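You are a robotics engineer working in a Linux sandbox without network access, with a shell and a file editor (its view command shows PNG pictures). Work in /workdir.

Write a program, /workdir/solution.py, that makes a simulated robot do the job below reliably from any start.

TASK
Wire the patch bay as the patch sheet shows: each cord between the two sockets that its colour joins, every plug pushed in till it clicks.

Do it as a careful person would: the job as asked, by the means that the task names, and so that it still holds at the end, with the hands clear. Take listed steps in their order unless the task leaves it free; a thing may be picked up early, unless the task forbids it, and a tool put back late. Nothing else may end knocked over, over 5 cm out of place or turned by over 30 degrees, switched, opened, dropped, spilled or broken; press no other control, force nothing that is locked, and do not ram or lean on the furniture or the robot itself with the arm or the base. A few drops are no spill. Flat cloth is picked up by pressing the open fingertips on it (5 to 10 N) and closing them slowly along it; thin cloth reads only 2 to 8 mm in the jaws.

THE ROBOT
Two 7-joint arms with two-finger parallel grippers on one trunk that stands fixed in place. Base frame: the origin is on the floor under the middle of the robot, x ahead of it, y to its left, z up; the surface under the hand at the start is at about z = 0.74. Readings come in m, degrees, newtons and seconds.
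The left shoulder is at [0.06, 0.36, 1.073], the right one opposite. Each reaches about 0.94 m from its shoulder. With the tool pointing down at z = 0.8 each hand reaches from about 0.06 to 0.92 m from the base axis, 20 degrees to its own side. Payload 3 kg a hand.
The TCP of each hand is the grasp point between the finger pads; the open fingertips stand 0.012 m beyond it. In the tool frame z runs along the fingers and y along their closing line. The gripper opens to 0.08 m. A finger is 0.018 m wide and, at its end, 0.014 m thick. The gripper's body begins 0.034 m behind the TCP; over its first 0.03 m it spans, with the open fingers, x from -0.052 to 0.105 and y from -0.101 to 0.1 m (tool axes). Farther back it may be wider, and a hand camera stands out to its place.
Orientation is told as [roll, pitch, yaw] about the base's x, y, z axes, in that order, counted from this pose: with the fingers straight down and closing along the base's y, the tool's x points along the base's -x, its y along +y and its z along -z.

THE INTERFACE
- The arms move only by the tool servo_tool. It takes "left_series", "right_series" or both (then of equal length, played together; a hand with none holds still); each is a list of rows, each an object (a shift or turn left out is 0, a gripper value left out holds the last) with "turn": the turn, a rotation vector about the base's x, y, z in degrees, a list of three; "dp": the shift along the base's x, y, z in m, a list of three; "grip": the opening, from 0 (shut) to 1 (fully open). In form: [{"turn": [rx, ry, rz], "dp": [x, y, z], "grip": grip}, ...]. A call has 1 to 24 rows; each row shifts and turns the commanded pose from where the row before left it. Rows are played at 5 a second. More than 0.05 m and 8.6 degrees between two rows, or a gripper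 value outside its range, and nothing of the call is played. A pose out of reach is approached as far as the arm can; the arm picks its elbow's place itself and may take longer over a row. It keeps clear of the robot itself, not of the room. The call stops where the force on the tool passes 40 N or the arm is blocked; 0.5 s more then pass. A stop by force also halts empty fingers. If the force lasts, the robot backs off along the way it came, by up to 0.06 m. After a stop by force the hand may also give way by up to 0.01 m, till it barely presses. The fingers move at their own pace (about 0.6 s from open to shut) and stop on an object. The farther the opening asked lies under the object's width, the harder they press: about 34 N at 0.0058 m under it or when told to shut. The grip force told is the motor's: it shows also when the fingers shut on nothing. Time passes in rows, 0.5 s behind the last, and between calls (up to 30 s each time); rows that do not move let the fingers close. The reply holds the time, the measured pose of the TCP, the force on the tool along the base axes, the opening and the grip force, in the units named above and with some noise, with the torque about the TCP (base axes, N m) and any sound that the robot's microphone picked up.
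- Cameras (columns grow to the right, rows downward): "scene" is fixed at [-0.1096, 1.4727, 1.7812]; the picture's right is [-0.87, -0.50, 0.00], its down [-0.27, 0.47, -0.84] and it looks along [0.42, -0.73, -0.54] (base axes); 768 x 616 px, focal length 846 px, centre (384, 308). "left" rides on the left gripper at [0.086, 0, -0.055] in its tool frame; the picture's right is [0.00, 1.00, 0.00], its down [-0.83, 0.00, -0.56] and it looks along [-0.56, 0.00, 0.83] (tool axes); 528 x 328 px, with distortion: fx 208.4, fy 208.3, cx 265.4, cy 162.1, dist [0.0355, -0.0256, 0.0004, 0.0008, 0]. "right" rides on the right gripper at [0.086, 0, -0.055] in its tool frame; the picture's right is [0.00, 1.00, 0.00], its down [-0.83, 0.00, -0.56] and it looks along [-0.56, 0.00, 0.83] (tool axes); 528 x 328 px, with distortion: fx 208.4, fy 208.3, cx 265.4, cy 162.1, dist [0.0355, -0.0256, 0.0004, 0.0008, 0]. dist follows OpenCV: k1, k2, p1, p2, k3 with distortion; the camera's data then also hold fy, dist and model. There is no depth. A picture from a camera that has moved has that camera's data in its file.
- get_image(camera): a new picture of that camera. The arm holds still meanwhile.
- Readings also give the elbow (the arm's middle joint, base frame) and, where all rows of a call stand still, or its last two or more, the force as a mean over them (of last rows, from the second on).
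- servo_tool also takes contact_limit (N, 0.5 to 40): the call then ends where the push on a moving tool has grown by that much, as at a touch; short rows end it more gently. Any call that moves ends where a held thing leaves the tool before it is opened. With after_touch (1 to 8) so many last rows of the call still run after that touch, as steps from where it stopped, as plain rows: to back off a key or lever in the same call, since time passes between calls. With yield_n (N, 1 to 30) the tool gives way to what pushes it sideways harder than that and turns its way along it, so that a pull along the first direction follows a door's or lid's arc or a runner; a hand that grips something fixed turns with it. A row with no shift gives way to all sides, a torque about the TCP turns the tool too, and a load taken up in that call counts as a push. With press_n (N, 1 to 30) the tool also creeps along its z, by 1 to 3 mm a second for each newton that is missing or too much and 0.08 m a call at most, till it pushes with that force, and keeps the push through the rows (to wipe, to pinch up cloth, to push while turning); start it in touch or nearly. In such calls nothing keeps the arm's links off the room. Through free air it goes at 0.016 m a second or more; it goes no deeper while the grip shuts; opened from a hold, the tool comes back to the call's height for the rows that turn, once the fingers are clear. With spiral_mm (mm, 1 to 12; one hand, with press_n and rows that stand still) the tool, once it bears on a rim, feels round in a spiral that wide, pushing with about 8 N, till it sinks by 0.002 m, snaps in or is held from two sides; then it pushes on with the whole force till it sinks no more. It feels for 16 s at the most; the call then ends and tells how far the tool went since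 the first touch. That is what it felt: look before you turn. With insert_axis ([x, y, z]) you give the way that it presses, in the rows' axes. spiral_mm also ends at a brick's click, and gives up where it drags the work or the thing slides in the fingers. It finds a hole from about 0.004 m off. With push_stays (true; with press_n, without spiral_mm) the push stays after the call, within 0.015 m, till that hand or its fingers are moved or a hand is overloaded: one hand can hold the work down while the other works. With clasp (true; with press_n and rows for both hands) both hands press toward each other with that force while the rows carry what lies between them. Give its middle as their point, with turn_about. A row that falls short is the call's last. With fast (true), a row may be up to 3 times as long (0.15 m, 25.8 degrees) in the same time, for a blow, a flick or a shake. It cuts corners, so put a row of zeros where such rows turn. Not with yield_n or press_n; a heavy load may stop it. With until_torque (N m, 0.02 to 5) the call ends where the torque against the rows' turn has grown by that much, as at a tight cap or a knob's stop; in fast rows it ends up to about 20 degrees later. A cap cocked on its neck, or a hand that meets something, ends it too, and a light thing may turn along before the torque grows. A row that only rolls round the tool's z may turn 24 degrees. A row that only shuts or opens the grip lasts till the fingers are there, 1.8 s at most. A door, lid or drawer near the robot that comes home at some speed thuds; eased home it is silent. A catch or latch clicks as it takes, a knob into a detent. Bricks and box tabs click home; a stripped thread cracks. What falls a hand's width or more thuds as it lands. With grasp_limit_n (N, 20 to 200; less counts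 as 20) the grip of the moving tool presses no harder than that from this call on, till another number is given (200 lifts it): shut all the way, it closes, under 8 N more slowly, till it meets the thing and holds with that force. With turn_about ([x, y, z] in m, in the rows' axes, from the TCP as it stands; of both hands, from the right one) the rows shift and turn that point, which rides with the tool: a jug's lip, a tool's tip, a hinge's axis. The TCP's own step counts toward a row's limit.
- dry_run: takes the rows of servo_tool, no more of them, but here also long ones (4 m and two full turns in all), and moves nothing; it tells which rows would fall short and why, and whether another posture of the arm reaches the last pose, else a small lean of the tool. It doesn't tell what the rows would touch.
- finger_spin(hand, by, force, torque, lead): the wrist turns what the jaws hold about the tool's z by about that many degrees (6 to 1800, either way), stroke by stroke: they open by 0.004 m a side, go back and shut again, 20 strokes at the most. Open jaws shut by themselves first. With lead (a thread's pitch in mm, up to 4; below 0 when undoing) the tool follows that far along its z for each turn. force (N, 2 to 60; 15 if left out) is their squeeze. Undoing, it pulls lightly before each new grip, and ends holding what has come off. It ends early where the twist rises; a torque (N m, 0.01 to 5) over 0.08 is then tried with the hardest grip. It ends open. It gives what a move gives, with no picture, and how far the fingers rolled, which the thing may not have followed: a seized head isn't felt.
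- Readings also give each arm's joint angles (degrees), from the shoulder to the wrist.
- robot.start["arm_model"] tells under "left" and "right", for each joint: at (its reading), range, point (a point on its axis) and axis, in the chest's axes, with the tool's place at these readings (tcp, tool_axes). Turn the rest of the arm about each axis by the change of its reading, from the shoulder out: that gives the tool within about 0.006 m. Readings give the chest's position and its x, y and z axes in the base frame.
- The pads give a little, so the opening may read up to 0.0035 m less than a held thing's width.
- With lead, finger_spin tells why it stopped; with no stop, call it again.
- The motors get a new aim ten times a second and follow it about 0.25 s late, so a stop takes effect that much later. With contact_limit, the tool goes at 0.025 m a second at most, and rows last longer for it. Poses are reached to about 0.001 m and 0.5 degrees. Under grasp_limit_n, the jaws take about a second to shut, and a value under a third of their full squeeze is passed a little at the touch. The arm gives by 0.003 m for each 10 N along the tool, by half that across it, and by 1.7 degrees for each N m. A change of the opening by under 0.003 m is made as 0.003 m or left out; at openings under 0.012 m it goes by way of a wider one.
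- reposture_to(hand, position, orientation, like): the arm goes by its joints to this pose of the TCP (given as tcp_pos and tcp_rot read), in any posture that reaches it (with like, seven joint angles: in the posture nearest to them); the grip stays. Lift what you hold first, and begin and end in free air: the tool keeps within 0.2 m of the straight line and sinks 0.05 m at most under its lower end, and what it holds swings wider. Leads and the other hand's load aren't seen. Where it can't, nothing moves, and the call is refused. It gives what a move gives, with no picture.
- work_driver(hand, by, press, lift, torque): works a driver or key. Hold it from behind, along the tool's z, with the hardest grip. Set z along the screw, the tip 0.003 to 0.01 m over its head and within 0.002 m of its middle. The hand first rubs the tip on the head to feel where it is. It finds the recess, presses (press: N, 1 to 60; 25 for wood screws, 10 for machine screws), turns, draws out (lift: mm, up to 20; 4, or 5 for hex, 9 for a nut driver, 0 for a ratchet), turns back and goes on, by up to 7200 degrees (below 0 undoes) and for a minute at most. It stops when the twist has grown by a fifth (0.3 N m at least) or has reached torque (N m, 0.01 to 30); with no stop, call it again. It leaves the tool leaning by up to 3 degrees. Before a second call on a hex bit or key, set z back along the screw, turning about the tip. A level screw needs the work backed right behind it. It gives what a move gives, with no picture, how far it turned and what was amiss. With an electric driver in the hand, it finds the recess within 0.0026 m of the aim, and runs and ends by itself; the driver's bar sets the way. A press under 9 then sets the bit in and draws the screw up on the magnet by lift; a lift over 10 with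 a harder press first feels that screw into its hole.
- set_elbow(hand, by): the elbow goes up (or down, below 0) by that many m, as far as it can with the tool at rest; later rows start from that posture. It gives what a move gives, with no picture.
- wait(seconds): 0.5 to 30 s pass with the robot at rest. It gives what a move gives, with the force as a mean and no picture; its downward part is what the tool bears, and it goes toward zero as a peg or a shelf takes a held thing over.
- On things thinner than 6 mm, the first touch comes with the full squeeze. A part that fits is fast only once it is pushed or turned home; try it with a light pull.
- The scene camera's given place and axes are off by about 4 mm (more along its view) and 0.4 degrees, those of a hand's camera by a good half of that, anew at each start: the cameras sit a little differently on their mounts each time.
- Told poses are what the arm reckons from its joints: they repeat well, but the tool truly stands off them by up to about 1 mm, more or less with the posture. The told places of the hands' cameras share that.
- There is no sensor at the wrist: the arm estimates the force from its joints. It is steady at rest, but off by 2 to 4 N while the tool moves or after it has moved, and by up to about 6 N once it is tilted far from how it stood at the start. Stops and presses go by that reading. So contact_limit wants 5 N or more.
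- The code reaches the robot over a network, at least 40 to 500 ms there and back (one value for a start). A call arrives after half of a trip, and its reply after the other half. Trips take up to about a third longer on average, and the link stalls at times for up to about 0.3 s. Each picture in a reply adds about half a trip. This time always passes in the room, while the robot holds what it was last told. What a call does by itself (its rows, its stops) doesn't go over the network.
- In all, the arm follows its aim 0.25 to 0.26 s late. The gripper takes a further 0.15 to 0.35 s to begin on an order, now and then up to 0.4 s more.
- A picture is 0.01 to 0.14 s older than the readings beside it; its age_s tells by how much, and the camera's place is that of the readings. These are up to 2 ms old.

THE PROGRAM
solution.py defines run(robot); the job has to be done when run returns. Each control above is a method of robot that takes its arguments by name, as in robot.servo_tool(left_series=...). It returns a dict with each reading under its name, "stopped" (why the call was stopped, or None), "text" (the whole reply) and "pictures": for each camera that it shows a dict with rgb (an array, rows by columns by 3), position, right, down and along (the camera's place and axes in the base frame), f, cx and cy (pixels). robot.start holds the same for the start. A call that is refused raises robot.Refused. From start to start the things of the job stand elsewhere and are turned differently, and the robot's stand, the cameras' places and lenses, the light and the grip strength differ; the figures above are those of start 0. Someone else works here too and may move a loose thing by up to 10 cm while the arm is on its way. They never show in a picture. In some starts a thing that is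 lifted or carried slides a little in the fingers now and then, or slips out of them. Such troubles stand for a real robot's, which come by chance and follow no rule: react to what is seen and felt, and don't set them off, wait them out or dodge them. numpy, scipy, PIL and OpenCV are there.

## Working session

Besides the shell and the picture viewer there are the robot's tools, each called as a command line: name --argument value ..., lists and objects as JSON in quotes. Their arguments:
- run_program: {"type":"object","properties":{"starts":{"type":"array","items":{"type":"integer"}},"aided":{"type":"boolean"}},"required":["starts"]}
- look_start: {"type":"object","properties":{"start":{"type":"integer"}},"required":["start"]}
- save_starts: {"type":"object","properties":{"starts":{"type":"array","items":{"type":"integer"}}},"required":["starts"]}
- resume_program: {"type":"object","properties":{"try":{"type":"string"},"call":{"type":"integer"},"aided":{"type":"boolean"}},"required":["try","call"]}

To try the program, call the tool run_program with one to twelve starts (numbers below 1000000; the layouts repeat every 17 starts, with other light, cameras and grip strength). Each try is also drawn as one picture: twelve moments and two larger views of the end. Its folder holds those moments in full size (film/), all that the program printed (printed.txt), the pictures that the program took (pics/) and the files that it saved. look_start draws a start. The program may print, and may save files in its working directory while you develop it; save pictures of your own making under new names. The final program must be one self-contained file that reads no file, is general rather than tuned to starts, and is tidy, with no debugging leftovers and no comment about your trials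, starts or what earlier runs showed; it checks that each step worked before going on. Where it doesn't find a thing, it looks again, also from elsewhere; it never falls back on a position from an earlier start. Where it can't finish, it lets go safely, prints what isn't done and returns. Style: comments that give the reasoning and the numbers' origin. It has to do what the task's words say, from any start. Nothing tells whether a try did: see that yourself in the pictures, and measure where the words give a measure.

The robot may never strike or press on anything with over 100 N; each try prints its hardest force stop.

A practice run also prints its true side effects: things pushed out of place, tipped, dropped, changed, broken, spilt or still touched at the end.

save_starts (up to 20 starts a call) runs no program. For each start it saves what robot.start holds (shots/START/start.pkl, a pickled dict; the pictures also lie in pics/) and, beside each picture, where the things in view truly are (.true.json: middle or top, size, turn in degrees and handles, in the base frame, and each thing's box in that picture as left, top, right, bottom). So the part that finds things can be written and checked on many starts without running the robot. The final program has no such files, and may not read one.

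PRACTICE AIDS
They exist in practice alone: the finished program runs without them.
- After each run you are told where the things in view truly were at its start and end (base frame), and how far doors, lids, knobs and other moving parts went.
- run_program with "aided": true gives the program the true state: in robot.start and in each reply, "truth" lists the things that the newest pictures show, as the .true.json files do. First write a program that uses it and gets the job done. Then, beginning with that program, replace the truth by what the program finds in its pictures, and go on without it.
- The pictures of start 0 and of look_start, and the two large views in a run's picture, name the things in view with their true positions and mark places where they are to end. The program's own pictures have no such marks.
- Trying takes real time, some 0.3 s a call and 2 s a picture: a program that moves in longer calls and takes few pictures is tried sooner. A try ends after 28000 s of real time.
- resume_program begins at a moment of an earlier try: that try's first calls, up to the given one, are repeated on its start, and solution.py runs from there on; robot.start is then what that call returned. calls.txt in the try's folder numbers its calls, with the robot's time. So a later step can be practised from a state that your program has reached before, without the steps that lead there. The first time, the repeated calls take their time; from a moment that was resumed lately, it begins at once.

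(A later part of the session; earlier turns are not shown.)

```bash
cd /workdir && cat src/50_arm.py src/60_plan.py
```

```text
# ---------------------------------------------------------------------------
# What the arm can reach, and what the hand would touch
# ---------------------------------------------------------------------------

REST = np.array([0.0, -10.0, 0.0, 135.0, 0.0, 55.0, 0.0])    # joint angles with the hand ahead of its shoulder


class Arm:
    """The arm's joints, worked for many poses at once."""

    def __init__(self, start, hand):
        model, chest = start["arm_model"][hand], np.array(start["chest axes"])
        self.zero = np.array(model["at"])
        self.low, self.high = np.array(model["range"]).T
        self.points = start["chest position"] + np.array(model["point"]) @ chest
        self.joint_axes = unit(np.array(model["axis"]) @ chest)
        self.tcp, self.tool = tool_pose(start, hand)
        _, _, tcp, tool = self.forward(REST[None])
        self.rest_pose = as_pose(hand, tcp[0], tool[0])

    def forward(self, joints):
        rotation, offset = np.tile(np.eye(3), (len(joints), 1, 1)), np.zeros((len(joints), 3))
        points, axes = [], []
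        for point, axis, angle in zip(self.points, self.joint_axes, np.radians(joints - self.zero).T):
            points.append(rotation @ point + offset)
            axes.append(rotation @ axis)
            rotation = rotation @ Rotation.from_rotvec(angle[:, None] * axis).as_matrix()
            offset = points[-1] - rotation @ point
        return np.stack(points, 1), np.stack(axes, 1), rotation @ self.tcp + offset, rotation @ self.tool

    def towards(self, joints, goals, pull=0.0):
        """One step of the least joint motion, as the arm takes it. Returns joint angles, their places and the miss in m."""
        points, axes, tcp, tool = self.forward(joints)
        twist = Rotation.from_matrix(tool_axes(goals[:, 3:]) @ tool.transpose(0, 2, 1)).as_rotvec()
        error = np.c_[goals[:, :3] - tcp, 0.3 * twist]            # a radian counts as 0.3 m
        jacobian = np.concatenate([np.cross(axes, tcp[:, None] - points), 0.3 * axes], 2)
        inverse = jacobian @ np.linalg.inv(jacobian.transpose(0, 2, 1) @ jacobian + 2e-4 * np.eye(6))
        to_rest = pull * np.radians(REST - joints)
        step = to_rest + np.einsum("nji,ni->nj", inverse, error - np.einsum("nj,nji->ni", to_rest, jacobian))
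        return np.clip(joints + np.clip(np.degrees(step), -20, 20), self.low, self.high), points, np.linalg.norm(error, axis=1)

    def postures(self, poses):
        """The plain posture for each pose, reached straight from rest."""
        joints = np.tile(REST, (len(poses), 1))
        for share in np.r_[np.linspace(0, 1, 13)[1:], np.ones(8)]:
            joints, points, miss = self.towards(joints, self.rest_pose + share * (poses - self.rest_pose), 0.1 * (share < 1))
        return joints, points, miss

    def cramp(self, joints):
        """0 for an easy posture, growing near the joints' limits."""
        margin = np.minimum(joints - self.low, self.high - joints)
        margin[:, 3] = np.minimum(margin[:, 3], joints[:, 3] - 35)        # the elbow is straight at 27 degrees
        return (np.maximum(1 - margin / 25, 0) ** 2).sum(1) * 4

    def strain(self, poses):
        """A cost for each pose, infinite where it is out of reach or the wrist's bulk would come down on the bay."""
        joints, points, miss = self.postures(poses)
        cost = self.cramp(joints) + (joints[:, 4] / 100) ** 2
        return np.where((miss < 0.003) & (points[:, 4, 2] > BAY_TOP + 0.085), cost, np.inf)

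    def follow(self, joints, ways):
        """For each of several ways from the present posture: the worst miss, and a cost for the worst posture on it."""
        joints, worst_miss, worst = np.tile(joints, (len(ways), 1)), 0, 0
        stops = np.swapaxes(ways, 0, 1)
        for goals in np.concatenate([np.linspace(here, goal, 16) for here, goal in zip(stops, stops[1:])]):
            joints, _, miss = self.towards(self.towards(joints, goals)[0], goals)
            worst_miss = np.maximum(worst_miss, miss)
            worst = np.maximum(worst, self.cramp(joints) + np.clip(1 - joints[:, 5] / 12, 0, 2) ** 2)
        return worst_miss, worst + 5 * (joints[:, 5] < 0)


def box(x, y, z, tilt=0):
    """A part of the hand from its extents in the tool frame; each has its mirror image in y."""
    low, high = np.array([x, y, z]).T
    return (low + high) / 2, (high - low) / 2, turn([0, 1, 0], tilt)


def hand_boxes(opening):
    """The fingertips first. From the data sheet, and from touching the table at several tilts."""
    gap = opening / 2
    return [box((-0.009, 0.009), (gap, gap + 0.0145), (-0.008, 0.012)),
            box((-0.0095, 0.0095), (gap + 0.005, gap + 0.021), (-0.018, -0.008)),
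            box((-0.0105, 0.0105), (gap + 0.008, gap + 0.027), (-0.036, -0.018)),
            box((-0.02, 0.02), (0, 0.102), (-0.1, -0.034)),                       # body
            box((-0.029, 0.029), (0, 0.05), (-0.11, -0.065)),                     # where it thickens to its mount
            box((-0.052, 0), (0, 0.018), (-0.08, -0.043)),                        # the block opposite the camera
            box((0.081, 0.105), (0, 0.013), (-0.078, -0.053), tilt=-34),          # camera
            box((0.02, 0.09), (0, 0.007), (-0.089, -0.079), tilt=-20),            # its bracket
            box((-0.04, 0.04), (0, 0.092), (-0.155, -0.108)),                     # guide handle and cable
            box((-0.046, 0.046), (0, 0.046), (-0.26, -0.1))]                      # wrist


def in_tool(poses, points):
    """Coordinates of every point in the tool frame of every pose."""
    return ((points - poses[:, None, :3]) @ tool_axes(poses[:, 3:])).astype(np.float32)


def distances(local, boxes):
    """Distance of tool-frame points from the nearest of the boxes."""
    local = np.stack([local[..., 0], np.abs(local[..., 1]), local[..., 2]], -1)
    nearest = np.full(local.shape[:-1], np.inf, np.float32)
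    for middle, half, axes in boxes:
        beyond = np.abs((local - middle.astype(np.float32)) @ axes.astype(np.float32)) - half.astype(np.float32)
        np.maximum(beyond, 0, out=beyond)
        np.minimum(nearest, np.einsum("...i,...i", beyond, beyond), out=nearest)
    return np.sqrt(nearest)


def lowest_point(poses, boxes):
    corners = np.concatenate([middle + (grid(*[(-1, 1)] * 3).reshape(-1, 3) * half) @ axes.T
                              for middle, half, axes in boxes])
    corners = np.r_[corners, corners * [1, -1, 1]]
    return poses[:, 2] + (tool_axes(poses[:, 3:])[:, 2] @ corners.T).min(1)


def arch(first, second):
    """Points 0.01 m apart on a cord between two seated plugs: it stands up as half an ellipse, 0.16 m high."""
    angles = np.linspace(0, np.pi, 37)[:, None]
    return (first + second) / 2 + np.cos(angles) * (first - second) / 2 + (SEATED_HEIGHT + 0.16 * np.sin(angles)) * UP


class Room:
    """Rigid things that the hand must keep off, and loose ones that it had better not brush."""

    def __init__(self, bay, sheet, seated, loose=(), cords=()):
        case = grid(np.linspace(-1, 1, 14), np.linspace(-1, 1, 38), [0]).reshape(-1, 3) * [*BAY_HALF, 0]
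        rim = case[(np.abs(case[:, :2]) > BAY_HALF - 1e-4).any(1)]
        face = grid([0], np.linspace(-1, 1, 22) * SHEET_HALF_WIDTH, np.linspace(*SHEET_SPAN, 16)).reshape(-1, 3)
        brackets = [(x, y * (BAY_HALF[1] + 0.01), -0.04) for x in (-0.012, 0.012) for y in (1, -1)]
        gland = [(BAY_HALF[0] + x, -0.135, -0.025) for x in (0.01, 0.03)]         # where the bay's own cable leaves
        parts = [(bay.world(np.r_[case, rim - 0.015 * UP, rim - 0.03 * UP]), 0), (sheet.world(face), 0.012),
                 (bay.world(brackets), 0.012), (bay.world(gland), 0.018)]
        parts += [(bay.socket(s) + np.outer(np.arange(0.005, SEATED_HEIGHT + 0.002, 0.008), UP), BARREL) for s in seated]
        self.rigid = np.concatenate([points for points, _ in parts])
        self.radii = np.concatenate([np.full(len(points), radius) for points, radius in parts])
        self.arches = np.concatenate([np.zeros((0, 3))] + [arch(bay.socket(a), bay.socket(b)) for a, b in
                                                           itertools.combinations(seated, 2) if seated[a] == seated[b]])
        self.bay, self.loose, self.cords = bay, loose, dict(cords)

    def clearance(self, poses, opening):
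        """Least distance of the hand from anything rigid; the fingertips may go down to the table."""
        boxes = hand_boxes(opening)
        near = np.linalg.norm(self.rigid - poses[:, :3].mean(0), axis=1) < 0.3 + np.ptp(poses[:, :3], axis=0).max()
        gaps = distances(in_tool(poses, self.rigid[near]), boxes) - self.radii[near]
        return np.minimum(gaps.min(1, initial=1), lowest_point(poses, boxes[1:]) - TABLE)

    def brushing(self, poses, opening, besides=None):
        """A cost for the cords and loose plugs that the hand would push aside."""
        boxes = hand_boxes(opening)
        # An arch gives way easily at its top, less so just over a plug.
        depth = np.maximum(1 - distances(in_tool(poses, self.arches), boxes) / 0.01, 0)
        cost = depth @ (0.015 / (self.arches[:, 2] - BAY_TOP - SEATED_HEIGHT + 0.02))
        soft = np.concatenate([np.zeros((0, 3)), *self.cords.values()])
        soft = soft[np.linalg.norm(soft - poses[:, :3].mean(0), axis=1) < 0.25]
        if besides:
            soft = soft[off_axis(soft, besides) > 0.012]
        cost += 0.3 * np.sqrt((distances(in_tool(poses, soft), boxes) < 0.003).sum(1))
        for plug in self.loose:
            if not besides or np.linalg.norm(plug.middle - besides.middle) > 0.008:
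                gaps = distances(in_tool(poses, plug.at(np.linspace(HEEL, TIP, 9))), boxes)
                cost += (np.maximum(np.r_[[BARREL] * 5, [PIN] * 4] + 0.003 - gaps, 0).max(1) / 0.0025) ** 2
        return cost


# ---------------------------------------------------------------------------
# Planning grasps and insertions
# ---------------------------------------------------------------------------
# A plug is held at a slant between the fingertips, so that its cord passes the palm. Stood upright over a socket,
# the hand then leans by that same slant. It is counted negative where the cord leaves on the camera's side; only
# then is the camera uppermost at the socket, and clear of the bay.

GOOD_SLANTS = (-58, -66, -74)                 # under 56 the camera would touch the table, over 76 the hand the bay
SLANTS = (*GOOD_SLANTS, -90, 50, 70, 90, 110)  # the others serve only to lift the cord
STEEP_SLANT = -46             # taken once a socket has the pin, where the hand would come too close
LEAN = {BACK: 105, FRONT: 0}  # which way a hand leans at a socket: out along the row, or towards the robot
TAKING_YAWS = {BACK: (36, 100), FRONT: (-198, -100)}       # of the left hand at a hanging plug, short of the wrist's ends
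GRIP_AT = -0.011              # far back on the barrel, which keeps the hand high over the bay
OPENINGS = (0.028, 0.021)     # round a 0.014 barrel; the narrow one fits between close neighbours
PINCHES = {0.031: 2, TAIL - 0.011: 4}          # place: cost; on the pin, or on the cord just behind the plug
PINCH_OPENING = 0.014
DETENT = 0.01                 # how far short of home a pin meets the socket's spring
HOVER = PIN_LENGTH + 0.01     # over its seat, a plug's tip clears the bay and a cord that lies on it
STAND_OFF = 0.055             # where the last look is taken before the fingers go down


class Plan:
    def __init__(self, hand, pose, cost, **details):
        self.hand, self.pose, self.cost = hand, pose, cost
        self.__dict__.update(details)


def cheapest(plans):
    return min((p for p in plans if p and np.isfinite(p.cost)), key=lambda p: p.cost, default=None)


def tightness(clearance):
    return np.where(clearance < 0.002, np.inf, (np.maximum(0.014 - clearance, 0) / 0.008) ** 2)


def in_hand(pose, plug):
    axes = tool_axes(pose[3:])
    return Plug(plug.colour, (plug.middle - pose[:3]) @ axes, plug.pin @ axes)


def slant_of(held):
    return np.degrees(np.arctan2(held.pin[0], held.pin[2]))


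def holding(held, middles, yaws):
    """Hand poses that stand the held plug upright with its middle at the given places."""
    angles = np.stack([yaws, np.full(np.shape(yaws), -slant_of(held)), np.zeros(np.shape(yaws))], -1)
    return np.concatenate([middles - tool_axes(angles) @ held.middle, angles], -1)


def leaning(hand, held, inward):
    """The yaw at which a hand with an upright plug leans `inward` degrees round from the robot towards its own side."""
    return wrist_range(hand, -SIDE[hand] * inward + 180 * (slant_of(held) < 0))


def caught_cords(room, plug, poses, opening):
    """Per pose: how many points of other cords lie under or between the fingertips. The pins shine like white cord."""
    jaws = [box((-0.012, 0.012), (0, opening / 2 + 0.0145), (-0.012, 0.02))]
    count = np.zeros(len(poses))
    for colour, points in room.cords.items():
        if colour != plug.colour:
            gap = off_axis(points, plug)
            near = points[(gap < 0.04) & (gap > (0.012 if colour == "white" else 0.004))]
            count += (distances(in_tool(poses, near), jaws) < 0.001).sum(1)
    return count


def plan_grasps(room, hand, arm, plug, pinch):
    """The best grasp at each slant: on the barrel or, where that has no room beside it, at the place of a pinch."""
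    top = unit(UP - plug.pin[2] * plug.pin + 1e-6)
    outs, axes, slants = [], [], []
    for roll, slant in itertools.product(range(0, 360, 15), (-90, 90) if pinch else SLANTS):
        out = turn(plug.pin, roll) @ top
        sine, cosine = np.sin(np.radians(abs(slant))), np.cos(np.radians(slant))
        x, z = np.sign(slant) * (sine * plug.pin + cosine * out), cosine * plug.pin - sine * out
        if z[2] < -0.6 and out[2] > -0.2 and abs(np.cross(z, x)[2]) < 0.55:
            outs.append(out), axes.append(np.c_[x, np.cross(z, x), z]), slants.append(slant)
    if not outs:
        return []
    outs, slants = np.array(outs), np.array(slants)
    # Taken square on, the pads lie evenly about the TCP; slanted, they reach further forward.
    on_axis = as_pose(hand, plug.at(np.where(np.abs(slants) < 80, GRIP_AT, pinch or -0.003)), np.array(axes))
    plans = []
    for opening in (PINCH_OPENING,) if pinch else OPENINGS:
        # The fingertips stay 0.7 mm over the table, which leaves the plug's axis up to 9 mm beyond the TCP.
        sunk = TABLE + 0.0007 - lowest_point(on_axis, hand_boxes(opening)[:1])
        offset = np.maximum(sunk / np.maximum(outs[:, 2], 0.05), 0.003)
        poses = shifted(on_axis, offset[:, None] * outs)
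        way = [shifted(poses, step * outs) for step in (0, 0.02, STAND_OFF)] + [shifted(poses, STAND_OFF * outs + 0.05 * UP)]
        caught = caught_cords(room, plug, poses, opening)
        shared = caught >= 3      # 0.015 m of another cord: it may come along
        cost = (tightness(np.min([room.clearance(p, opening) for p in way], 0)) + arm.strain(poses)
                + room.brushing(poses, opening, plug) + 0.5 * room.brushing(way[2], opening, plug)
                + np.where(offset < 0.0098, np.maximum(offset - 0.0085, 0) / 0.001, np.inf)
                + 0.7 * caught + 6 * shared + (poses[:, 5] / 25) ** 2 + 0.8 * (opening != OPENINGS[0]) + PINCHES.get(pinch, 0))
        plans += [Plan(hand, poses[i], cost[i], plug=plug, out=outs[i], opening=opening, slant=slants[i], pinch=pinch,
                       shared=shared[i]) for i in range(len(poses))]
    return [best for slant in SLANTS if (best := cheapest(p for p in plans if p.slant == slant))]


def plan_hanging_grasp(room, hand, arm, plug, cord, row, slants, leeway):
    """The grasp on a hanging plug, which the lightest touch on its wavy cord would push away. The hand comes in
    off-centre, and if need be askew, so that its camera passes beside the cord; closing sets the plug straight.
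    The cord has to pass on the side of the other hand, or it would later be led across the camera and hook on it."""
    tilt, side = Rotation.align_vectors([plug.pin], [-UP])[0].as_matrix(), SIDE[hand]
    ways, holds, costs = [], [], []
    for slant, extra, offset, skew in itertools.product(slants, range(-30, 61, 15), (0.008, 0.015, 0.022), (0, 8, 16)):
        held = ideal_hold(plug.colour, slant)
        yaw = leaning(hand, held, LEAN[row]) - side * extra
        axes = tilt @ tool_axes(np.array([yaw, -slant, 0]))
        out = np.cross(plug.pin, axes[:, 1])
        axes = turn(out, side * skew) @ axes
        level = axes[:, 1] - plug.pin * axes[2, 1] / plug.pin[2]      # the way that a finger pushes the hanging plug
        pose = as_pose(hand, plug.at(GRIP_AT + FIT_SHORT) - axes @ held.at(GRIP_AT) - side * offset * level, axes)
        # Plumb runs through the camera at a pitch of 54 degrees, and behind it at less, unless a roll takes it aside.
        behind = row == BACK and pose[4] + 0.6 * max(side * pose[5], 0) < 58 - leeway
        if behind or pose[4] < 40 or not TAKING_YAWS[row][0] < side * pose[3] < TAKING_YAWS[row][1]:
            continue
        ways.append([shifted(pose, back * out) for back in (0.075, 0.05, 0.025, 0.0125, 0)])
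        holds.append(held)
        # At the least slant the cord runs up right by the camera; a hand pitched much less pushes the plug away.
        costs.append(0.5 * slants[slant] + (slant == GOOD_SLANTS[0]) + (max(52 - pose[4], 0) / 8) ** 2
                     + (extra / 45) ** 2 + (offset / 0.025) ** 2 + (skew / 12) ** 2 + (pose[5] / 25) ** 2)
    if not ways:
        return None
    poses, shape = np.reshape(ways, (-1, 6)), np.shape(ways)[:2]
    local = in_tool(poses, cord)
    local[..., 1] = np.maximum(side * local[..., 1], 0)
    gaps = distances(local, hand_boxes(FULL_OPENING)[3:]).min(1).reshape(shape).min(1)
    costs = (costs + np.where(gaps < 0.005, np.inf, (np.maximum(0.02 - gaps, 0) / 0.005) ** 2)
             + arm.strain(poses).reshape(shape).mean(1) + tightness(room.clearance(poses, FULL_OPENING).reshape(shape).min(1))
             + room.brushing(poses, FULL_OPENING).reshape(shape).max(1))
    return cheapest(Plan(hand, way[-1], cost, start=way[0], held=held, gap=gap) for way, held, cost, gap in zip(ways, holds, costs, gaps))


def ideal_hold(colour, slant):
    """A plug in the tool frame, its axis 0.004 m beyond the TCP, where the pads have most of its barrel."""
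    sine, cosine = np.sin(np.radians(slant)), np.cos(np.radians(slant))
    pin = np.array([sine, 0, cosine])
    return Plug(colour, -GRIP_AT * pin + 0.004 * np.array([cosine, 0, -sine]), pin)


def plan_insertion(room, hand, arm, held, socket):
    """The hand's best pose with the held plug seated, and whether it has to take a steeper hold halfway."""
    if not GOOD_SLANTS[-1] - 5 < slant_of(held) < 0:
        return None
    extras = np.arange(-30 if socket[0] == BACK else -45, 61, 7.5)
    yaws = leaning(hand, held, LEAN[socket[0]] + extras)
    seat = room.bay.socket(socket) + SHOULDER * UP
    poses = holding(held, seat, yaws)
    above = shifted(poses, HOVER * UP)
    cost = (arm.strain(np.r_[poses, above]).reshape(2, -1).mean(0) + (extras / 40) ** 2
            + room.brushing(poses, OPENINGS[1]) + 0.5 * room.brushing(above, OPENINGS[1]))
    hovering, seated, halfway, steep = (room.clearance(p, OPENINGS[1]) for p in (
        above, poses, shifted(poses, DETENT * UP), holding(ideal_hold(held.colour, STEEP_SLANT), seat, yaws)))
    costs = {False: cost + tightness(np.minimum(hovering, seated)),
             True: cost + tightness(np.min([hovering, halfway, steep], 0)) + 1}
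    plan = cheapest(Plan(hand, pose, c, socket=socket, regrip=regrip) for regrip in costs for pose, c in zip(poses, costs[regrip]))
    if plan:
        plan.way_in = plan_way_in(room, arm, plan.pose)
    return plan


def lean_of(pose):
    """The level direction from a socket to the hand that holds a plug upright over it."""
    return unit(tool_axes(pose[3:])[:, 2] * [-1, -1, 0])


def free_side(pose):
    """That direction, but never backwards: reach is short there, and the sheet near."""
    return unit(np.minimum(lean_of(pose), [0, 1, 0]))


def plan_way_in(room, arm, seated):
    """The pose from which the hand comes level to a socket, on the side that it leans to, which is free of plugs.
    From there it pushes the other cords aside; from above it would press them down over the socket."""
    poses = shifted(seated, HOVER * UP + np.outer(np.arange(0.04, 0.15, 0.02), free_side(seated)))
    good = np.cumprod(np.isfinite(arm.strain(poses)) & (room.clearance(poses, OPENINGS[1]) > 0.005))
    # An arch may lean 0.08 m out of the plane of its plugs.
    near = distances(in_tool(poses, room.arches), hand_boxes(OPENINGS[1])).min(1, initial=1) < 0.08
    return poses[min(near.sum(), max(good.sum() - 1, 0))]


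class HoleSearch:
    """How likely the hole is at each offset of the hand: along its lean, across it, and in height. The jaws centre a
    plug, so it is least sure along the lean, where it may have slid or swung in the fingers."""

    def __init__(self):
        self.offsets = 0.0005 * grid(*[np.arange(-count, count + 1) for count in (40, 6, 20)])
        self.belief = np.exp(-np.abs(self.offsets / [0.003, 0.0008, 0.002]).sum(3))

    def likeliest(self):
        belief = ndimage.gaussian_filter(self.belief, 1.5)            # the hand lands within about 0.7 mm
        level = np.unravel_index(belief.sum(2).argmax(), belief.shape[:2])
        return self.offsets[level][belief[level].argmax()]

    def learn(self, landing):
        """The tip came to rest at that offset; returns the chance that it is in the hole. Within 0.001 m it slips in,
        and may then jam at any depth. Further off it rests on the hole's edge, on the nut or, lower, on the case."""
        apart = np.linalg.norm(self.offsets[..., :2] - landing[:2], axis=3)
        depth = self.offsets[..., 2] - landing[2]
        enters = np.interp(apart, (0.0006, 0.0016), (0.95, 0))
        surface = np.interp(apart, (0.001, PIN, 0.008, 0.008 + PIN), (0.001, 0, 0, 0.003))
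        inside = 0.4 * enters * (depth > PIN)                         # its round tip can't jam any sooner
        outside = (1 - enters) * (np.exp(-(depth - surface) ** 2 / 0.0006 ** 2) + 0.004 * (depth < 0.004))
        chance = (self.belief * inside).sum() / ((self.belief * (inside + outside)).sum() + 1e-30)
        self.belief = ndimage.gaussian_filter(self.belief * (inside + outside), 0.6) + 1e-30     # a touch shifts the plug
        self.belief /= self.belief.max()
        return chance


def working_order(wiring):
    """[(colour, first socket, second socket)]. A hand needs room on one side of a socket, so the back row is filled
    from the middle outward, and each cord's back plug goes in before its front plug."""
    cords = [(colour, *sorted(ends)) for colour, ends in wiring.items()]
    return sorted(cords, key=lambda cord: (cord[1][0], abs(cord[1][1] - (COLUMNS - 1) / 2), cord[1][1]))
```

```bash
cd /workdir && cat src/70_rig.py dev/wrap.py; sed -n 1,250p src/80_job.py
```

```text
# ---------------------------------------------------------------------------
# Moving
# ---------------------------------------------------------------------------

class Setback(Exception):
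    """A step did not work; the job looks again and has another go."""


TOUCH = 10                    # N: safely over the 2 to 6 N by which the force reading drifts
TAUT = 20                     # N: well over that drift and the few N of a cord that is merely pushed aside
SNAG = 12                     # N: a pull that begins to draw a plug out of its socket
FREE_HEIGHT = 1.03            # TCP height that clears the sheet (1.005) and the cords' arches (1.0)
PARKING = {hand: np.array([0.42, 0.55 * side, 1.15, 0, 0, 0]) for hand, side in SIDE.items()}


class Rig:
    """The robot, with its latest reading."""

    def __init__(self, robot):
        self.robot, self.reading = robot, robot.start
        self.arms = {hand: Arm(robot.start, hand) for hand in SIDE}
        self.mounts = {hand: np.zeros(6) for hand in SIDE}
        self.sounds = ""

    def call(self, control, **arguments):
        try:
            self.reading = getattr(self.robot, control)(**arguments)
        except self.robot.Refused as refusal:
            raise Setback(f"{control} was refused ({refusal})") from refusal
        self.sounds += str(self.reading.get("heard", ""))
        return self.reading

    def heard(self, sound):
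        """Whether that sound has come since it was last asked for."""
        before, self.sounds = self.sounds, self.sounds.replace(sound, "")
        return sound in before

    def pose(self, hand):
        return as_pose(hand, *tool_pose(self.reading, hand))

    def joints(self, hand):
        return np.array(self.reading[hand + "_joint angles"])

    def width(self, hand):
        return self.reading[hand + "_gripper_width"]

    def picture(self, hand):
        picture = self.robot.get_image(camera=hand)["pictures"][hand]
        return View(picture, hand, self.reading, self.mounts[hand])

    def series(self, ways, step):
        """Rows that take the hands through their poses together. Yaw, pitch and roll change evenly, so a wrist never
        takes the long way round."""
        series = {hand: [] for hand in ways}
        stops = np.array([[self.pose(hand), *way] for hand, way in ways.items()]).swapaxes(0, 1)
        for here, goal in zip(stops, stops[1:]):
            yaw, pitch, roll = np.abs(goal - here)[:, 3:].T
            metres, degrees = np.linalg.norm((goal - here)[:, :3], axis=1).max(), np.hypot(yaw + roll, pitch).max()
            count = int(np.ceil(max(metres / step, degrees / min(300 * step, 8), 1)))
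            for hand, poses in zip(ways, np.linspace(here, goal, count + 1, axis=1)):
                axes = tool_axes(poses[:, 3:])
                turns = Rotation.from_matrix(axes[1:] @ axes[:-1].transpose(0, 2, 1)).as_rotvec(degrees=True)
                series[hand] += [{"dp": dp.tolist(), "turn": t.tolist()} for dp, t in zip(np.diff(poses[:, :3], axis=0), turns)]
        return series

    def play(self, ways, step=0.04, opening=None, **options):
        """Play {hand: poses}; returns why it was stopped, or None."""
        series = self.series(ways, step)
        for rows in series.values():
            if opening is not None:
                rows[0]["grip"] = opening / FULL_OPENING
        for first in range(0, len(rows), 24):
            part = {hand + "_series": rows[first:first + 24] for hand, rows in series.items()}
            if stopped := self.call("servo_tool", **part, **options)["stopped"]:
                return stopped
        return None

    def servo(self, hand, *way, **options):
        return self.play({hand: way}, **options)

    def miss(self, hand, goal):
        """How far the hand is from a pose, a degree counting as 1 mm (as it does at a held plug's tip)."""
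        here = self.pose(hand)
        turned = Rotation.from_matrix(tool_axes(here[3:]) @ tool_axes(goal[3:]).T).magnitude()
        return max(np.linalg.norm(here[:3] - goal[:3]), np.degrees(turned) / 1000)

    def go(self, ways, within=0.004, **options):
        """Go along ways that ought to be free."""
        for hand, way in ways.items():
            if self.arms[hand].follow(self.joints(hand), [[self.pose(hand), *way]])[0] > 0.08:
                note("stray", hand, self.pose(hand), way, self.joints(hand))
                self.straighten(hand, 0.15)
                raise Setback(f"the {hand} arm's joints would throw it off its way")
        stopped = self.play(ways, **options)
        for _ in range(2):
            if not stopped and (short := {h: way[-1:] for h, way in ways.items() if self.miss(h, way[-1]) > within}):
                stopped = self.play(short, step=0.02)
        for hand, way in ways.items():
            if stopped or self.miss(hand, way[-1]) > within + 0.002:
                note("short", hand, self.pose(hand), way[-1], self.joints(hand))
                raise Setback(f"the {hand} hand did not arrive ({stopped or 'out of reach'})")

    def move(self, hand, *way, **options):
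        self.go({hand: way}, **options)

    def set_opening(self, hand, opening):
        self.call("servo_tool", **{hand + "_series": [{"grip": min(opening / FULL_OPENING, 1)}]})

    def shake(self, hand):
        """Up and down by 0.08 m, a few times."""
        rows = [{"dp": [0, 0, dz]} for dz in (0.08, 0, -0.08, 0)]
        self.call("servo_tool", **{hand + "_series": 5 * rows}, fast=True)

    def swerve(self, hand, goal):
        """A way through free air. Pitched through the line of the forearm, the wrist would bend over backwards, where it
        has only 33 degrees; a swerve in yaw takes it round that line instead."""
        here, swerves = self.pose(hand), np.array([0, 20, -20, 40, -40, 60, -60])
        ways = [[here, (here + goal) / 2 + [0, 0, 0, swerve, 0, 0], goal] for swerve in swerves]
        miss, cost = self.arms[hand].follow(self.joints(hand), ways)
        return ways[np.argmin(100 * miss + cost + (swerves / 50) ** 2)][1:]

    def rise(self, hand, height, **options):
        """Up to a height, the hand righting itself on the way so that the elbow doesn't fold up."""
        pose = self.pose(hand)
        if pose[2] < height - 0.005:
            return self.servo(hand, *self.swerve(hand, np.r_[pose[:2], height, pose[3], np.clip(pose[4], -15, 25), 0]), **options)
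        return None

    def travel(self, hand, goal, **options):
        """To a pose by way of the free height."""
        self.rise(hand, FREE_HEIGHT)
        if goal[2] < FREE_HEIGHT - 0.005:
            over = np.r_[goal[:2], FREE_HEIGHT, goal[3], np.clip(goal[4], -25, 35), goal[5]]
            return self.move(hand, over, goal, **options)
        return self.move(hand, goal, **options)

    def straighten(self, hand, swing):
        """Elbow and wrist creep round as the arm moves. Go back to the plain posture, which all plans count on, unless the
        tool would swing out by more than `swing` on the way. Raising the elbow first does much of it with the tool at rest."""
        arm, pose = self.arms[hand], self.pose(hand)
        (plain,), (places,), (miss,) = arm.postures(pose[None])

        def swings():
            return np.linalg.norm(arm.forward(np.linspace(self.joints(hand), plain, 9))[2] - pose[:3], axis=1).max() > swing

        if miss > 0.003 or np.abs(plain - self.joints(hand)).max() < 20:
            return
        with contextlib.suppress(Setback):                    # then the posture in hand will do, if less well
            if swings() and (low := places[3, 2] - self.reading[hand + "_elbow"][2]) > 0.01:
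                self.call("set_elbow", hand=hand, by=float(low))
                note("elbow", hand, low, self.joints(hand), plain, self.miss(hand, pose))
            if not swings():
                self.call("reposture_to", hand=hand, position=pose[:3].tolist(), orientation=pose[:2:-1].tolist(), like=plain.tolist())
            else: note("swing", hand, self.joints(hand), plain)

    def parked(self, hand):
        return self.miss(hand, PARKING[hand]) < 0.02

    def park(self, hand):
        """An empty hand goes out of the way."""
        if not self.parked(hand):
            self.rise(hand, FREE_HEIGHT)
            self.servo(hand, PARKING[hand], step=0.048)
            self.straighten(hand, np.inf)

    def look_from(self, hand, camera, pitch, yaw=0):
        """A picture from a place of the camera; pitched less, and so looking further ahead, if that is out of reach."""
        for tilt in pitch - np.arange(0, 41, 10):
            angles = np.array([yaw, tilt, 0])
            pose = np.r_[camera - tool_axes(angles) @ CAMERA_AT, angles]
            if self.arms[hand].strain(pose[None])[0] < 3:
                break
        self.rise(hand, min(FREE_HEIGHT, pose[2]))
        self.straighten(hand, 0.05)
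        self.servo(hand, pose, step=0.048, opening=FULL_OPENING)
        return self.picture(hand)


# ---- development wrapper (not part of the final program) ----
import pickle as _pk, time as _time, traceback as _tb
np.set_printoptions(precision=4, suppress=True, linewidth=250)
_LOG = []; _R = [None]
def _fmt(x):
    if isinstance(x, (float, np.floating)): return '%.3g' % x
    if isinstance(x, np.ndarray): return '[' + ' '.join('%.4f' % v if abs(v) < 1 else '%.1f' % v for v in x.ravel()) + ']'
    if isinstance(x, (list, tuple)): return '(' + ', '.join(map(_fmt, x)) + ')'
    return str(x)
def note(*a):
    _R[0].out.write('#%d t%.0f ' % (len(_LOG), _R[0].t) + ' '.join(map(_fmt, a)) + '\n'); _R[0].out.flush()
def tag(rig, hand, tag, held):
    rig.robot.tag(tag, held); r = rig.robot.last
    if 'truth' in r:
        tcp, T = tool_pose(rig.reading, hand); mine = tcp + T @ held.at(0.008); A = np.c_[held.pin, [0, 1, 0], np.cross([0, 1, 0], held.pin)]
        for t in r['truth']:
            if t['name'] == held.colour + ' cord plug' and np.linalg.norm(mine - t['centre']) < .025:
                note('  true', tag, np.round((t['centre'] - mine) @ T @ A * 1e3, 1), t.get('tilt'), round(angle_between(T @ held.pin, -UP)))
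def truth(rig, colour, spot):
    for t in rig.robot.last.get('truth', []):
        if t['name'] == colour + ' cord plug' and np.linalg.norm(spot - t['centre']) < .15: note('  is', np.array(t['centre']) - spot, t.get('tilt'))
def peek(rig, hand, name, held):
    rig.picture(hand); tag(rig, hand, name, held)
    if name == 'hover': scene(rig)
def scene(rig): rig.robot.get_image(camera="scene")
_LIMIT = 12; _N = [0]
class _Abort(Exception): pass
class _Rec:
    def __init__(s, robot):
        s.robot, s.start, s.Refused, s.t = robot, robot.start, robot.Refused, 0
        s.out = open('notes.txt', 'w'); s.f = open('log.pkl', 'wb'); _pk.dump(('start', {}, dict(robot.start)), s.f)
    def tag(s, tag, held): _pk.dump(('tag', dict(tag=tag, colour=held.colour, middle=held.middle, pin=held.pin), {}), s.f); s.f.flush()
    def __getattr__(s, name):
        def call(**k):
            r = s.last = getattr(s.robot, name)(**k); _LOG.append(name); s.t = r.get('time', s.t)
            if s.t > 3200: raise _Abort()
            d = dict(r); d.pop('text', None) if name != 'dry_run' else None
            d['pictures'] = {c: dict(p, rgb=cv2.imencode('.png', p['rgb'])[1]) for c, p in r.get('pictures', {}).items()}
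            _pk.dump((name, k, d), s.f); s.f.flush()
            if name == 'servo_tool' and (r['stopped'] or r.get('heard')) and 'press_n' not in k and not (k.get('contact_limit') in (8, 28, 31) and 'as much as' in str(r['stopped'])): note('  stop/sound', r['stopped'], r.get('heard'))
            return r
        return call
_run = run; _print = print
def print(*a):
    note('PRINT', *a); _N[0] += str(a[0]).startswith('Trying')
    if not str(a[0]).startswith('Trying'): _print(*a)
    if _N[0] > _LIMIT: raise _Abort()
def run(robot):
    _R[0] = _Rec(robot); t = _time.time()
    try: _run(_R[0])
    except _Abort: _print('aborted')
    except Exception: note(_tb.format_exc()); raise
    finally: note('real %.0f s' % (_time.time() - t))


# ---------------------------------------------------------------------------
# The job
# ---------------------------------------------------------------------------
# A cord is springy, and with one end plugged in its other end would come to rest where no hand has room. So both
# plugs are taken first: one hand picks a plug up and lets the cord hang, and the other hand takes the hanging plug.

EYE_HEIGHT = 1.12             # of a camera that looks down on the cords, its fingers at the free height
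HANG_OFFSET = 0.058           # how far the stiff cord holds its hanging plug out beyond the held plug's tail
ON_BARREL = (0.0115, 0.0155)  # what the jaws read on a barrel: 0.014 less the pads' give
ON_PINCH = (0.002, 0.0075)    # on the pin or the cord
OVER_ARCHES = 1.07            # TCP height at which a held plug's tip clears the cords that are in
MOST_TOUCHES = 35             # in search of a hole; about ten find it from 0.01 m off
MOST_STEPS = 36               # for a cord, which takes four if all goes well


class Job:
    def __init__(self, robot):
        self.rig = Rig(robot)
        self.bay = self.sheet = self.wiring = None
        self.seated = {}          # socket: colour
        self.colour = None        # of the cord in work
        self.goals = {}           # hand: its socket for that cord, the hand that plugs in first coming first
        self.slants = {}          # hand: {slant at which it can reach its socket: cost}
        self.holds = {}           # hand: its plug, in the tool frame
        self.widths = {}          # hand: what its jaws read when they took that plug
        self.doubted = set()      # hands whose hold won't do for plugging in
        self.ways_out = {}        # hand: poses that lead back into free air
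        self.last_seen = {}       # colour: where to look first for its loose plugs
        self.failed = []          # grasps that did not work
        self.strays = []          # colours of loose cords, once for each time that they lay on a socket
        self.hangings = 0         # in a row, without a catch
        self.tangles = 0          # how often another cord was seen to hang on the held one
        self.laden = False        # whether the held cord is to go out to the side first
        self.setbacks = 0         # with the cord in work

    # -- Looking --------------------------------------------------------------

    def survey(self):
        """Find the bay, calibrate the cameras on it, read the sheet and see where the cords lie."""
        rig = self.rig
        sides = {hand: [rig.look_from(hand, [0.56, 0.42 * s, EYE_HEIGHT], 30)] for hand, s in SIDE.items()}
        for hand, s in SIDE.items():
            sides[hand].append(rig.look_from(hand, [0.56, 0.18 * s, EYE_HEIGHT], 20))
        views = [view for pair in sides.values() for view in pair]
        readings = []
        for attempt, (hand, s) in itertools.product(range(3), SIDE.items()):
            rough = find_bay(views)
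            x, y = rough.origin[:2] if rough else (0.65, 0.1 * s * attempt)
            rig.park(OTHER[hand])
            x -= 0.04 * attempt
            views.append(rig.look_from(hand, [x - 0.03, y + 0.14 * s, 1.09], 0, yaw=-70 * s))
            views.append(rig.look_from(hand, [x - 0.04, y + 0.02 * s, 1.09], 15, yaw=-20 * s))
            if len(readings) < 2:
                readings.append(rig.look_from(hand, [x - 0.06, y + 0.04 * s * attempt, 1.16], -20))
            if hand == "right" and rough and (fit := fit_bay(rough, views)):
                self.bay, rig.mounts = fit
                break
        else:
            raise Setback("the patch bay was not found")
        self.read_wiring(readings)
        for pair in sides.values():
            for view in pair:
                add_evidence(view, self.bay, self.sheet)
            self.take_stock(pair)

    def read_wiring(self, views):
        """Two pictures have to agree on the wiring."""
        found = []
        shifts = iter([(0, 0.12), (0, -0.12), (-0.08, 0), (0.05, 0.05), (-0.08, 0.25), (-0.08, -0.25)])
        while True:
            if views:
                view = views.pop()
                view.remount(self.rig.mounts[view.hand])
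            elif shift := next(shifts, None):
                camera = np.r_[self.bay.origin[:2] + shift - [0.06, 0], 1.16]
                view = self.rig.look_from(self.clear_for(camera), camera, -25)
            else:
                raise Setback("the patch sheet could not be read")
            if reading := read_sheet(view):
                if reading[1] in found:
                    self.sheet, self.wiring = reading
                    return
                found.append(reading[1])

    def clear_for(self, point, hand=None):
        """The hand for work at a point; the other one gets out of its way."""
        hand = hand or ("left" if point[1] > 0 else "right")
        self.rig.park(OTHER[hand])
        return hand

    def bare_room(self):
        return Room(self.bay, self.sheet, self.seated)

    def take_stock(self, views):
        """The loose plugs and the cords that the views show."""
        loose = []
        for colour in self.wiring:
            if free_ends := 2 - list(self.seated.values()).count(colour):
                plugs = self.loose_plugs(views, colour)[:free_ends]
                if plugs:
                    self.last_seen[colour] = np.mean([p.middle for p in plugs if p.score > plugs[0].score - 0.3], 0)
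                loose += plugs
        return Room(self.bay, self.sheet, self.seated, loose, trace_cords(*views[:2]))

    def loose_plugs(self, views, colour):
        return [plug for plug in find_plugs(views, colour) if all(
            np.linalg.norm(plug.middle - self.bay.socket(s) - SHOULDER * UP) > 0.015 for s in self.seated)]

    def look_at(self, point):
        """Two pictures from above, 0.16 m apart and askew, so that cords along x and along y both get a depth."""
        hand = self.clear_for(point)
        views = []
        for dx, dy in ((-0.08, -0.065), (0.01, 0.065)):
            camera = np.array([np.clip(point[0], 0.44, 0.64) + dx, point[1] + dy * SIDE[hand], EYE_HEIGHT])
            # The camera looks 34 degrees ahead of the fingers; the point should show a little over the middle.
            ahead = np.degrees(np.arctan2(point[0] - camera[0], EYE_HEIGHT - TABLE))
            views.append(self.rig.look_from(hand, camera, np.clip(26 - ahead, 0, 30)))
            add_evidence(views[-1], self.bay, self.sheet)
        return views

    def locate(self, colour):
        """(room, loose plugs of that colour, views): first where they were last seen, then all over the table."""
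        x, y, _ = self.bay.origin
        search = [(x - 0.1, y + 0.1), (x - 0.1, y - 0.1), (0.5, 0.4), (0.5, -0.4), (0.7, 0.45), (0.7, -0.45),
                  (0.38, 0.1), (0.38, -0.1), (x + 0.08, y)]
        places = ([self.last_seen[colour]] if colour in self.last_seen else []) + [np.array(p) for p in search]
        for place in places:
            for _ in range(2):
                room = self.take_stock(views := self.look_at(place))
                plugs = [p for p in room.loose if p.colour == colour]
                if sure := [p for p in plugs if p.score > 0.52]:      # two plugs that touch score about 0.6
                    return room, sure, views
                if not plugs:
                    break
                place = plugs[0].middle + [0.03, 0.02, 0]     # a doubtful match: look again, a little from the side
        for hand in SIDE:
            self.shake_out(self.clear_for(None, hand))
        raise Setback(f"no loose {colour} plug was found")

    def others(self):
        """The colours of the loose cords besides the one in work."""
        return [colour for colour in self.wiring if colour != self.colour and colour not in self.seated.values()]

    def stray(self):
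        """The colour of a loose cord that lies by a socket of the cord in work, where it would get under the plug; or None.
        White can't be told from the bay's print and metal."""
        colours = [colour for colour in self.others() if colour in HUES and self.strays.count(colour) < 3]
        if colours:
            mouths = np.array([self.bay.socket(socket) for socket in self.goals.values()])
            cords = trace_cords(*self.look_at(mouths.mean(0)))
            for colour in colours:
                near = (np.linalg.norm(cords[colour][:, None] - mouths, axis=2).min(1) < 0.025).sum()
                if near: note("stray?", colour, near)
                if near >= 3:
                    self.strays.append(colour)
                    return colour
        return None

    def glance(self, hand):
        view = self.rig.picture(hand)
        add_evidence(view, self.bay, self.sheet)
        return view

    def examine(self):
        """Look at the seated plugs from the front, and strike off those that have come out."""
        popped, unseen, empty = self.rig.heard("pop"), set(self.seated), set()
        for half in (range(COLUMNS // 2), range(COLUMNS // 2, COLUMNS)):
            for ahead, aside in ((0.22, 0.06), (0.22, -0.06), (0.14, 0.12), (0.14, -0.12)):
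                if sockets := [s for s in unseen if s[1] in half]:
                    y = np.mean([self.bay.socket(s)[1] for s in sockets]) + aside
                    hand = self.clear_for(None, "right" if half[0] else "left")
                    view = self.rig.look_from(hand, [self.bay.origin[0] - ahead, y, 1.25 - ahead], -10, yaw=-150 * aside)
                    add_evidence(view, self.bay, self.sheet)
                    unseen -= {s for s in sockets if plug_shows(view, self.seated[s], self.bay.socket(s))}
                    empty |= {s for s in sockets if find_socket(view, self.bay.socket(s), 0.003) is not None}
        note("examine", popped, list(unseen), list(empty))
        # Cords may hide a plug; one that has clicked does not come out without a sound.
        for socket in unseen if popped else unseen & empty:
            print(f"The {self.seated.pop(socket)} plug has come out again.")

    # -- Taking hold ----------------------------------------------------------

    def pick(self, colour):
        """Take one of a cord's plugs off the table, after a last look from close by. Of a cord that is laced through
        another, the end that lies on top lifts clear; the end that runs under first would wind round it."""
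        rig = self.rig
        room, plugs, views = self.locate(colour)
        under = [plug for plug, share in zip(plugs, cut_short(views, plugs)) if share > 0.1]
        grasps = [grasp for plug, hand, pinch in itertools.product(plugs, SIDE, (None, *PINCHES))
                  for grasp in plan_grasps(room, hand, rig.arms[hand], plug, pinch)]
        for grasp in grasps:      # a hold that doesn't suit has to be changed, and what has failed once may fail again
            grasp.cost += 0.5 * self.slants[grasp.hand].get(grasp.slant, 12) + 7 * (grasp.plug in under)
            grasp.cost += sum(2 + 4 * (abs(grasp.slant - failed.slant) < 20) for failed in self.failed
                              if failed.pinch == grasp.pinch and np.linalg.norm(grasp.plug.middle - failed.plug.middle) < 0.015)
        if not (grasp := cheapest(grasps)):
            raise Setback(f"there is no room to take a {colour} plug")
        note("pick", colour, [p.score for p in plugs], grasp.plug.middle, grasp.hand, grasp.pose[3:], grasp.slant, grasp.opening, grasp.cost, grasp.pinch, grasp.shared, len(under), grasp.plug in under)
        hand = self.clear_for(None, grasp.hand)
        self.failed.append(grasp)
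        rig.travel(hand, shifted(grasp.pose, STAND_OFF * grasp.out), opening=grasp.opening, step=0.035)
        plug = refine([self.glance(hand)], grasp.plug, 0.003, 0.08, level=True)       # one picture can't tell the height
        note("close", plug.score, (plug.middle - grasp.plug.middle) * 1e3, angle_between(plug.pin, grasp.plug.pin))
        if plug.score < 0.45:
            raise Setback(f"the {colour} plug is no longer where it was")
        plug.middle = plug.at(FIT_SHORT)
        grasp = cheapest(g for g in plan_grasps(room, hand, rig.arms[hand], plug, grasp.pinch)
                         if g.slant == grasp.slant and rig.miss(hand, shifted(g.pose, STAND_OFF * g.out)) < 0.035)
        if not grasp:
            raise Setback(f"there is no room to take the {colour} plug")
        self.ways_out = {hand: [shifted(grasp.pose, 0.03 * grasp.out + 0.03 * UP)]}
        rig.move(hand, shifted(grasp.pose, 0.02 * grasp.out), within=0.0012, step=0.015, opening=grasp.opening)
        stopped = rig.servo(hand, grasp.pose, step=0.003, contact_limit=TOUCH)
        if stopped: note("down", rig.pose(hand) - grasp.pose)
        if (short := rig.miss(hand, grasp.pose)) > 0.0055:        # resting on a cord, the fingers still reach the axis
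            raise Setback(f"the fingers met something on their way to the {colour} plug")
        held = in_hand(rig.pose(hand), plug)
        held = Plug(colour, held.middle * [1, 0, 1], held.pin * [1, 0, 1])        # closing centres it and lines it up
        self.grip(hand, held, ON_PINCH if grasp.pinch else ON_BARREL)
        if short > 0.003 or grasp.pinch or grasp.shared:          # this hand then lets go again, in front of the bay
            self.doubted.add(hand)
        self.laden, self.tangles = bool(under) or colour != self.colour, 0
        self.carry({hand: self.ways_out.pop(hand)}, step=0.012)
        self.failed.pop()

    def grip(self, hand, held, widths=ON_BARREL):
        self.rig.set_opening(hand, 0)
        note("grip", self.rig.width(hand))
        peek(self.rig, hand, "taken", held)
        if not widths[0] < self.rig.width(hand) < widths[1]:
            raise Setback(f"the {hand} hand missed the {held.colour} plug")
        self.holds[hand], self.widths[hand] = held, min(self.rig.width(hand), 2 * BARREL)
        self.doubted.discard(hand)

    def has_plug(self, hand):
        return self.rig.width(hand) > 0.7 * self.widths[hand]

    def plugged(self):
        """The hands whose end of the cord is in."""
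        return [hand for hand, socket in self.goals.items() if socket in self.seated]

    def tethered(self):
        return len(self.holds) + len(self.plugged()) == 2

    def carry(self, ways, step=0.03, within=0.01):
        """Held at both ends, a cord that catches on something is taut at once; so it goes slowly and stops at a pull."""
        self.rig.go(ways, step=step, within=within, **({"contact_limit": TAUT} if self.tethered() else {}))
        for hand, held in self.holds.items():
            self.last_seen[held.colour] = self.rig.pose(hand)[:3]
```

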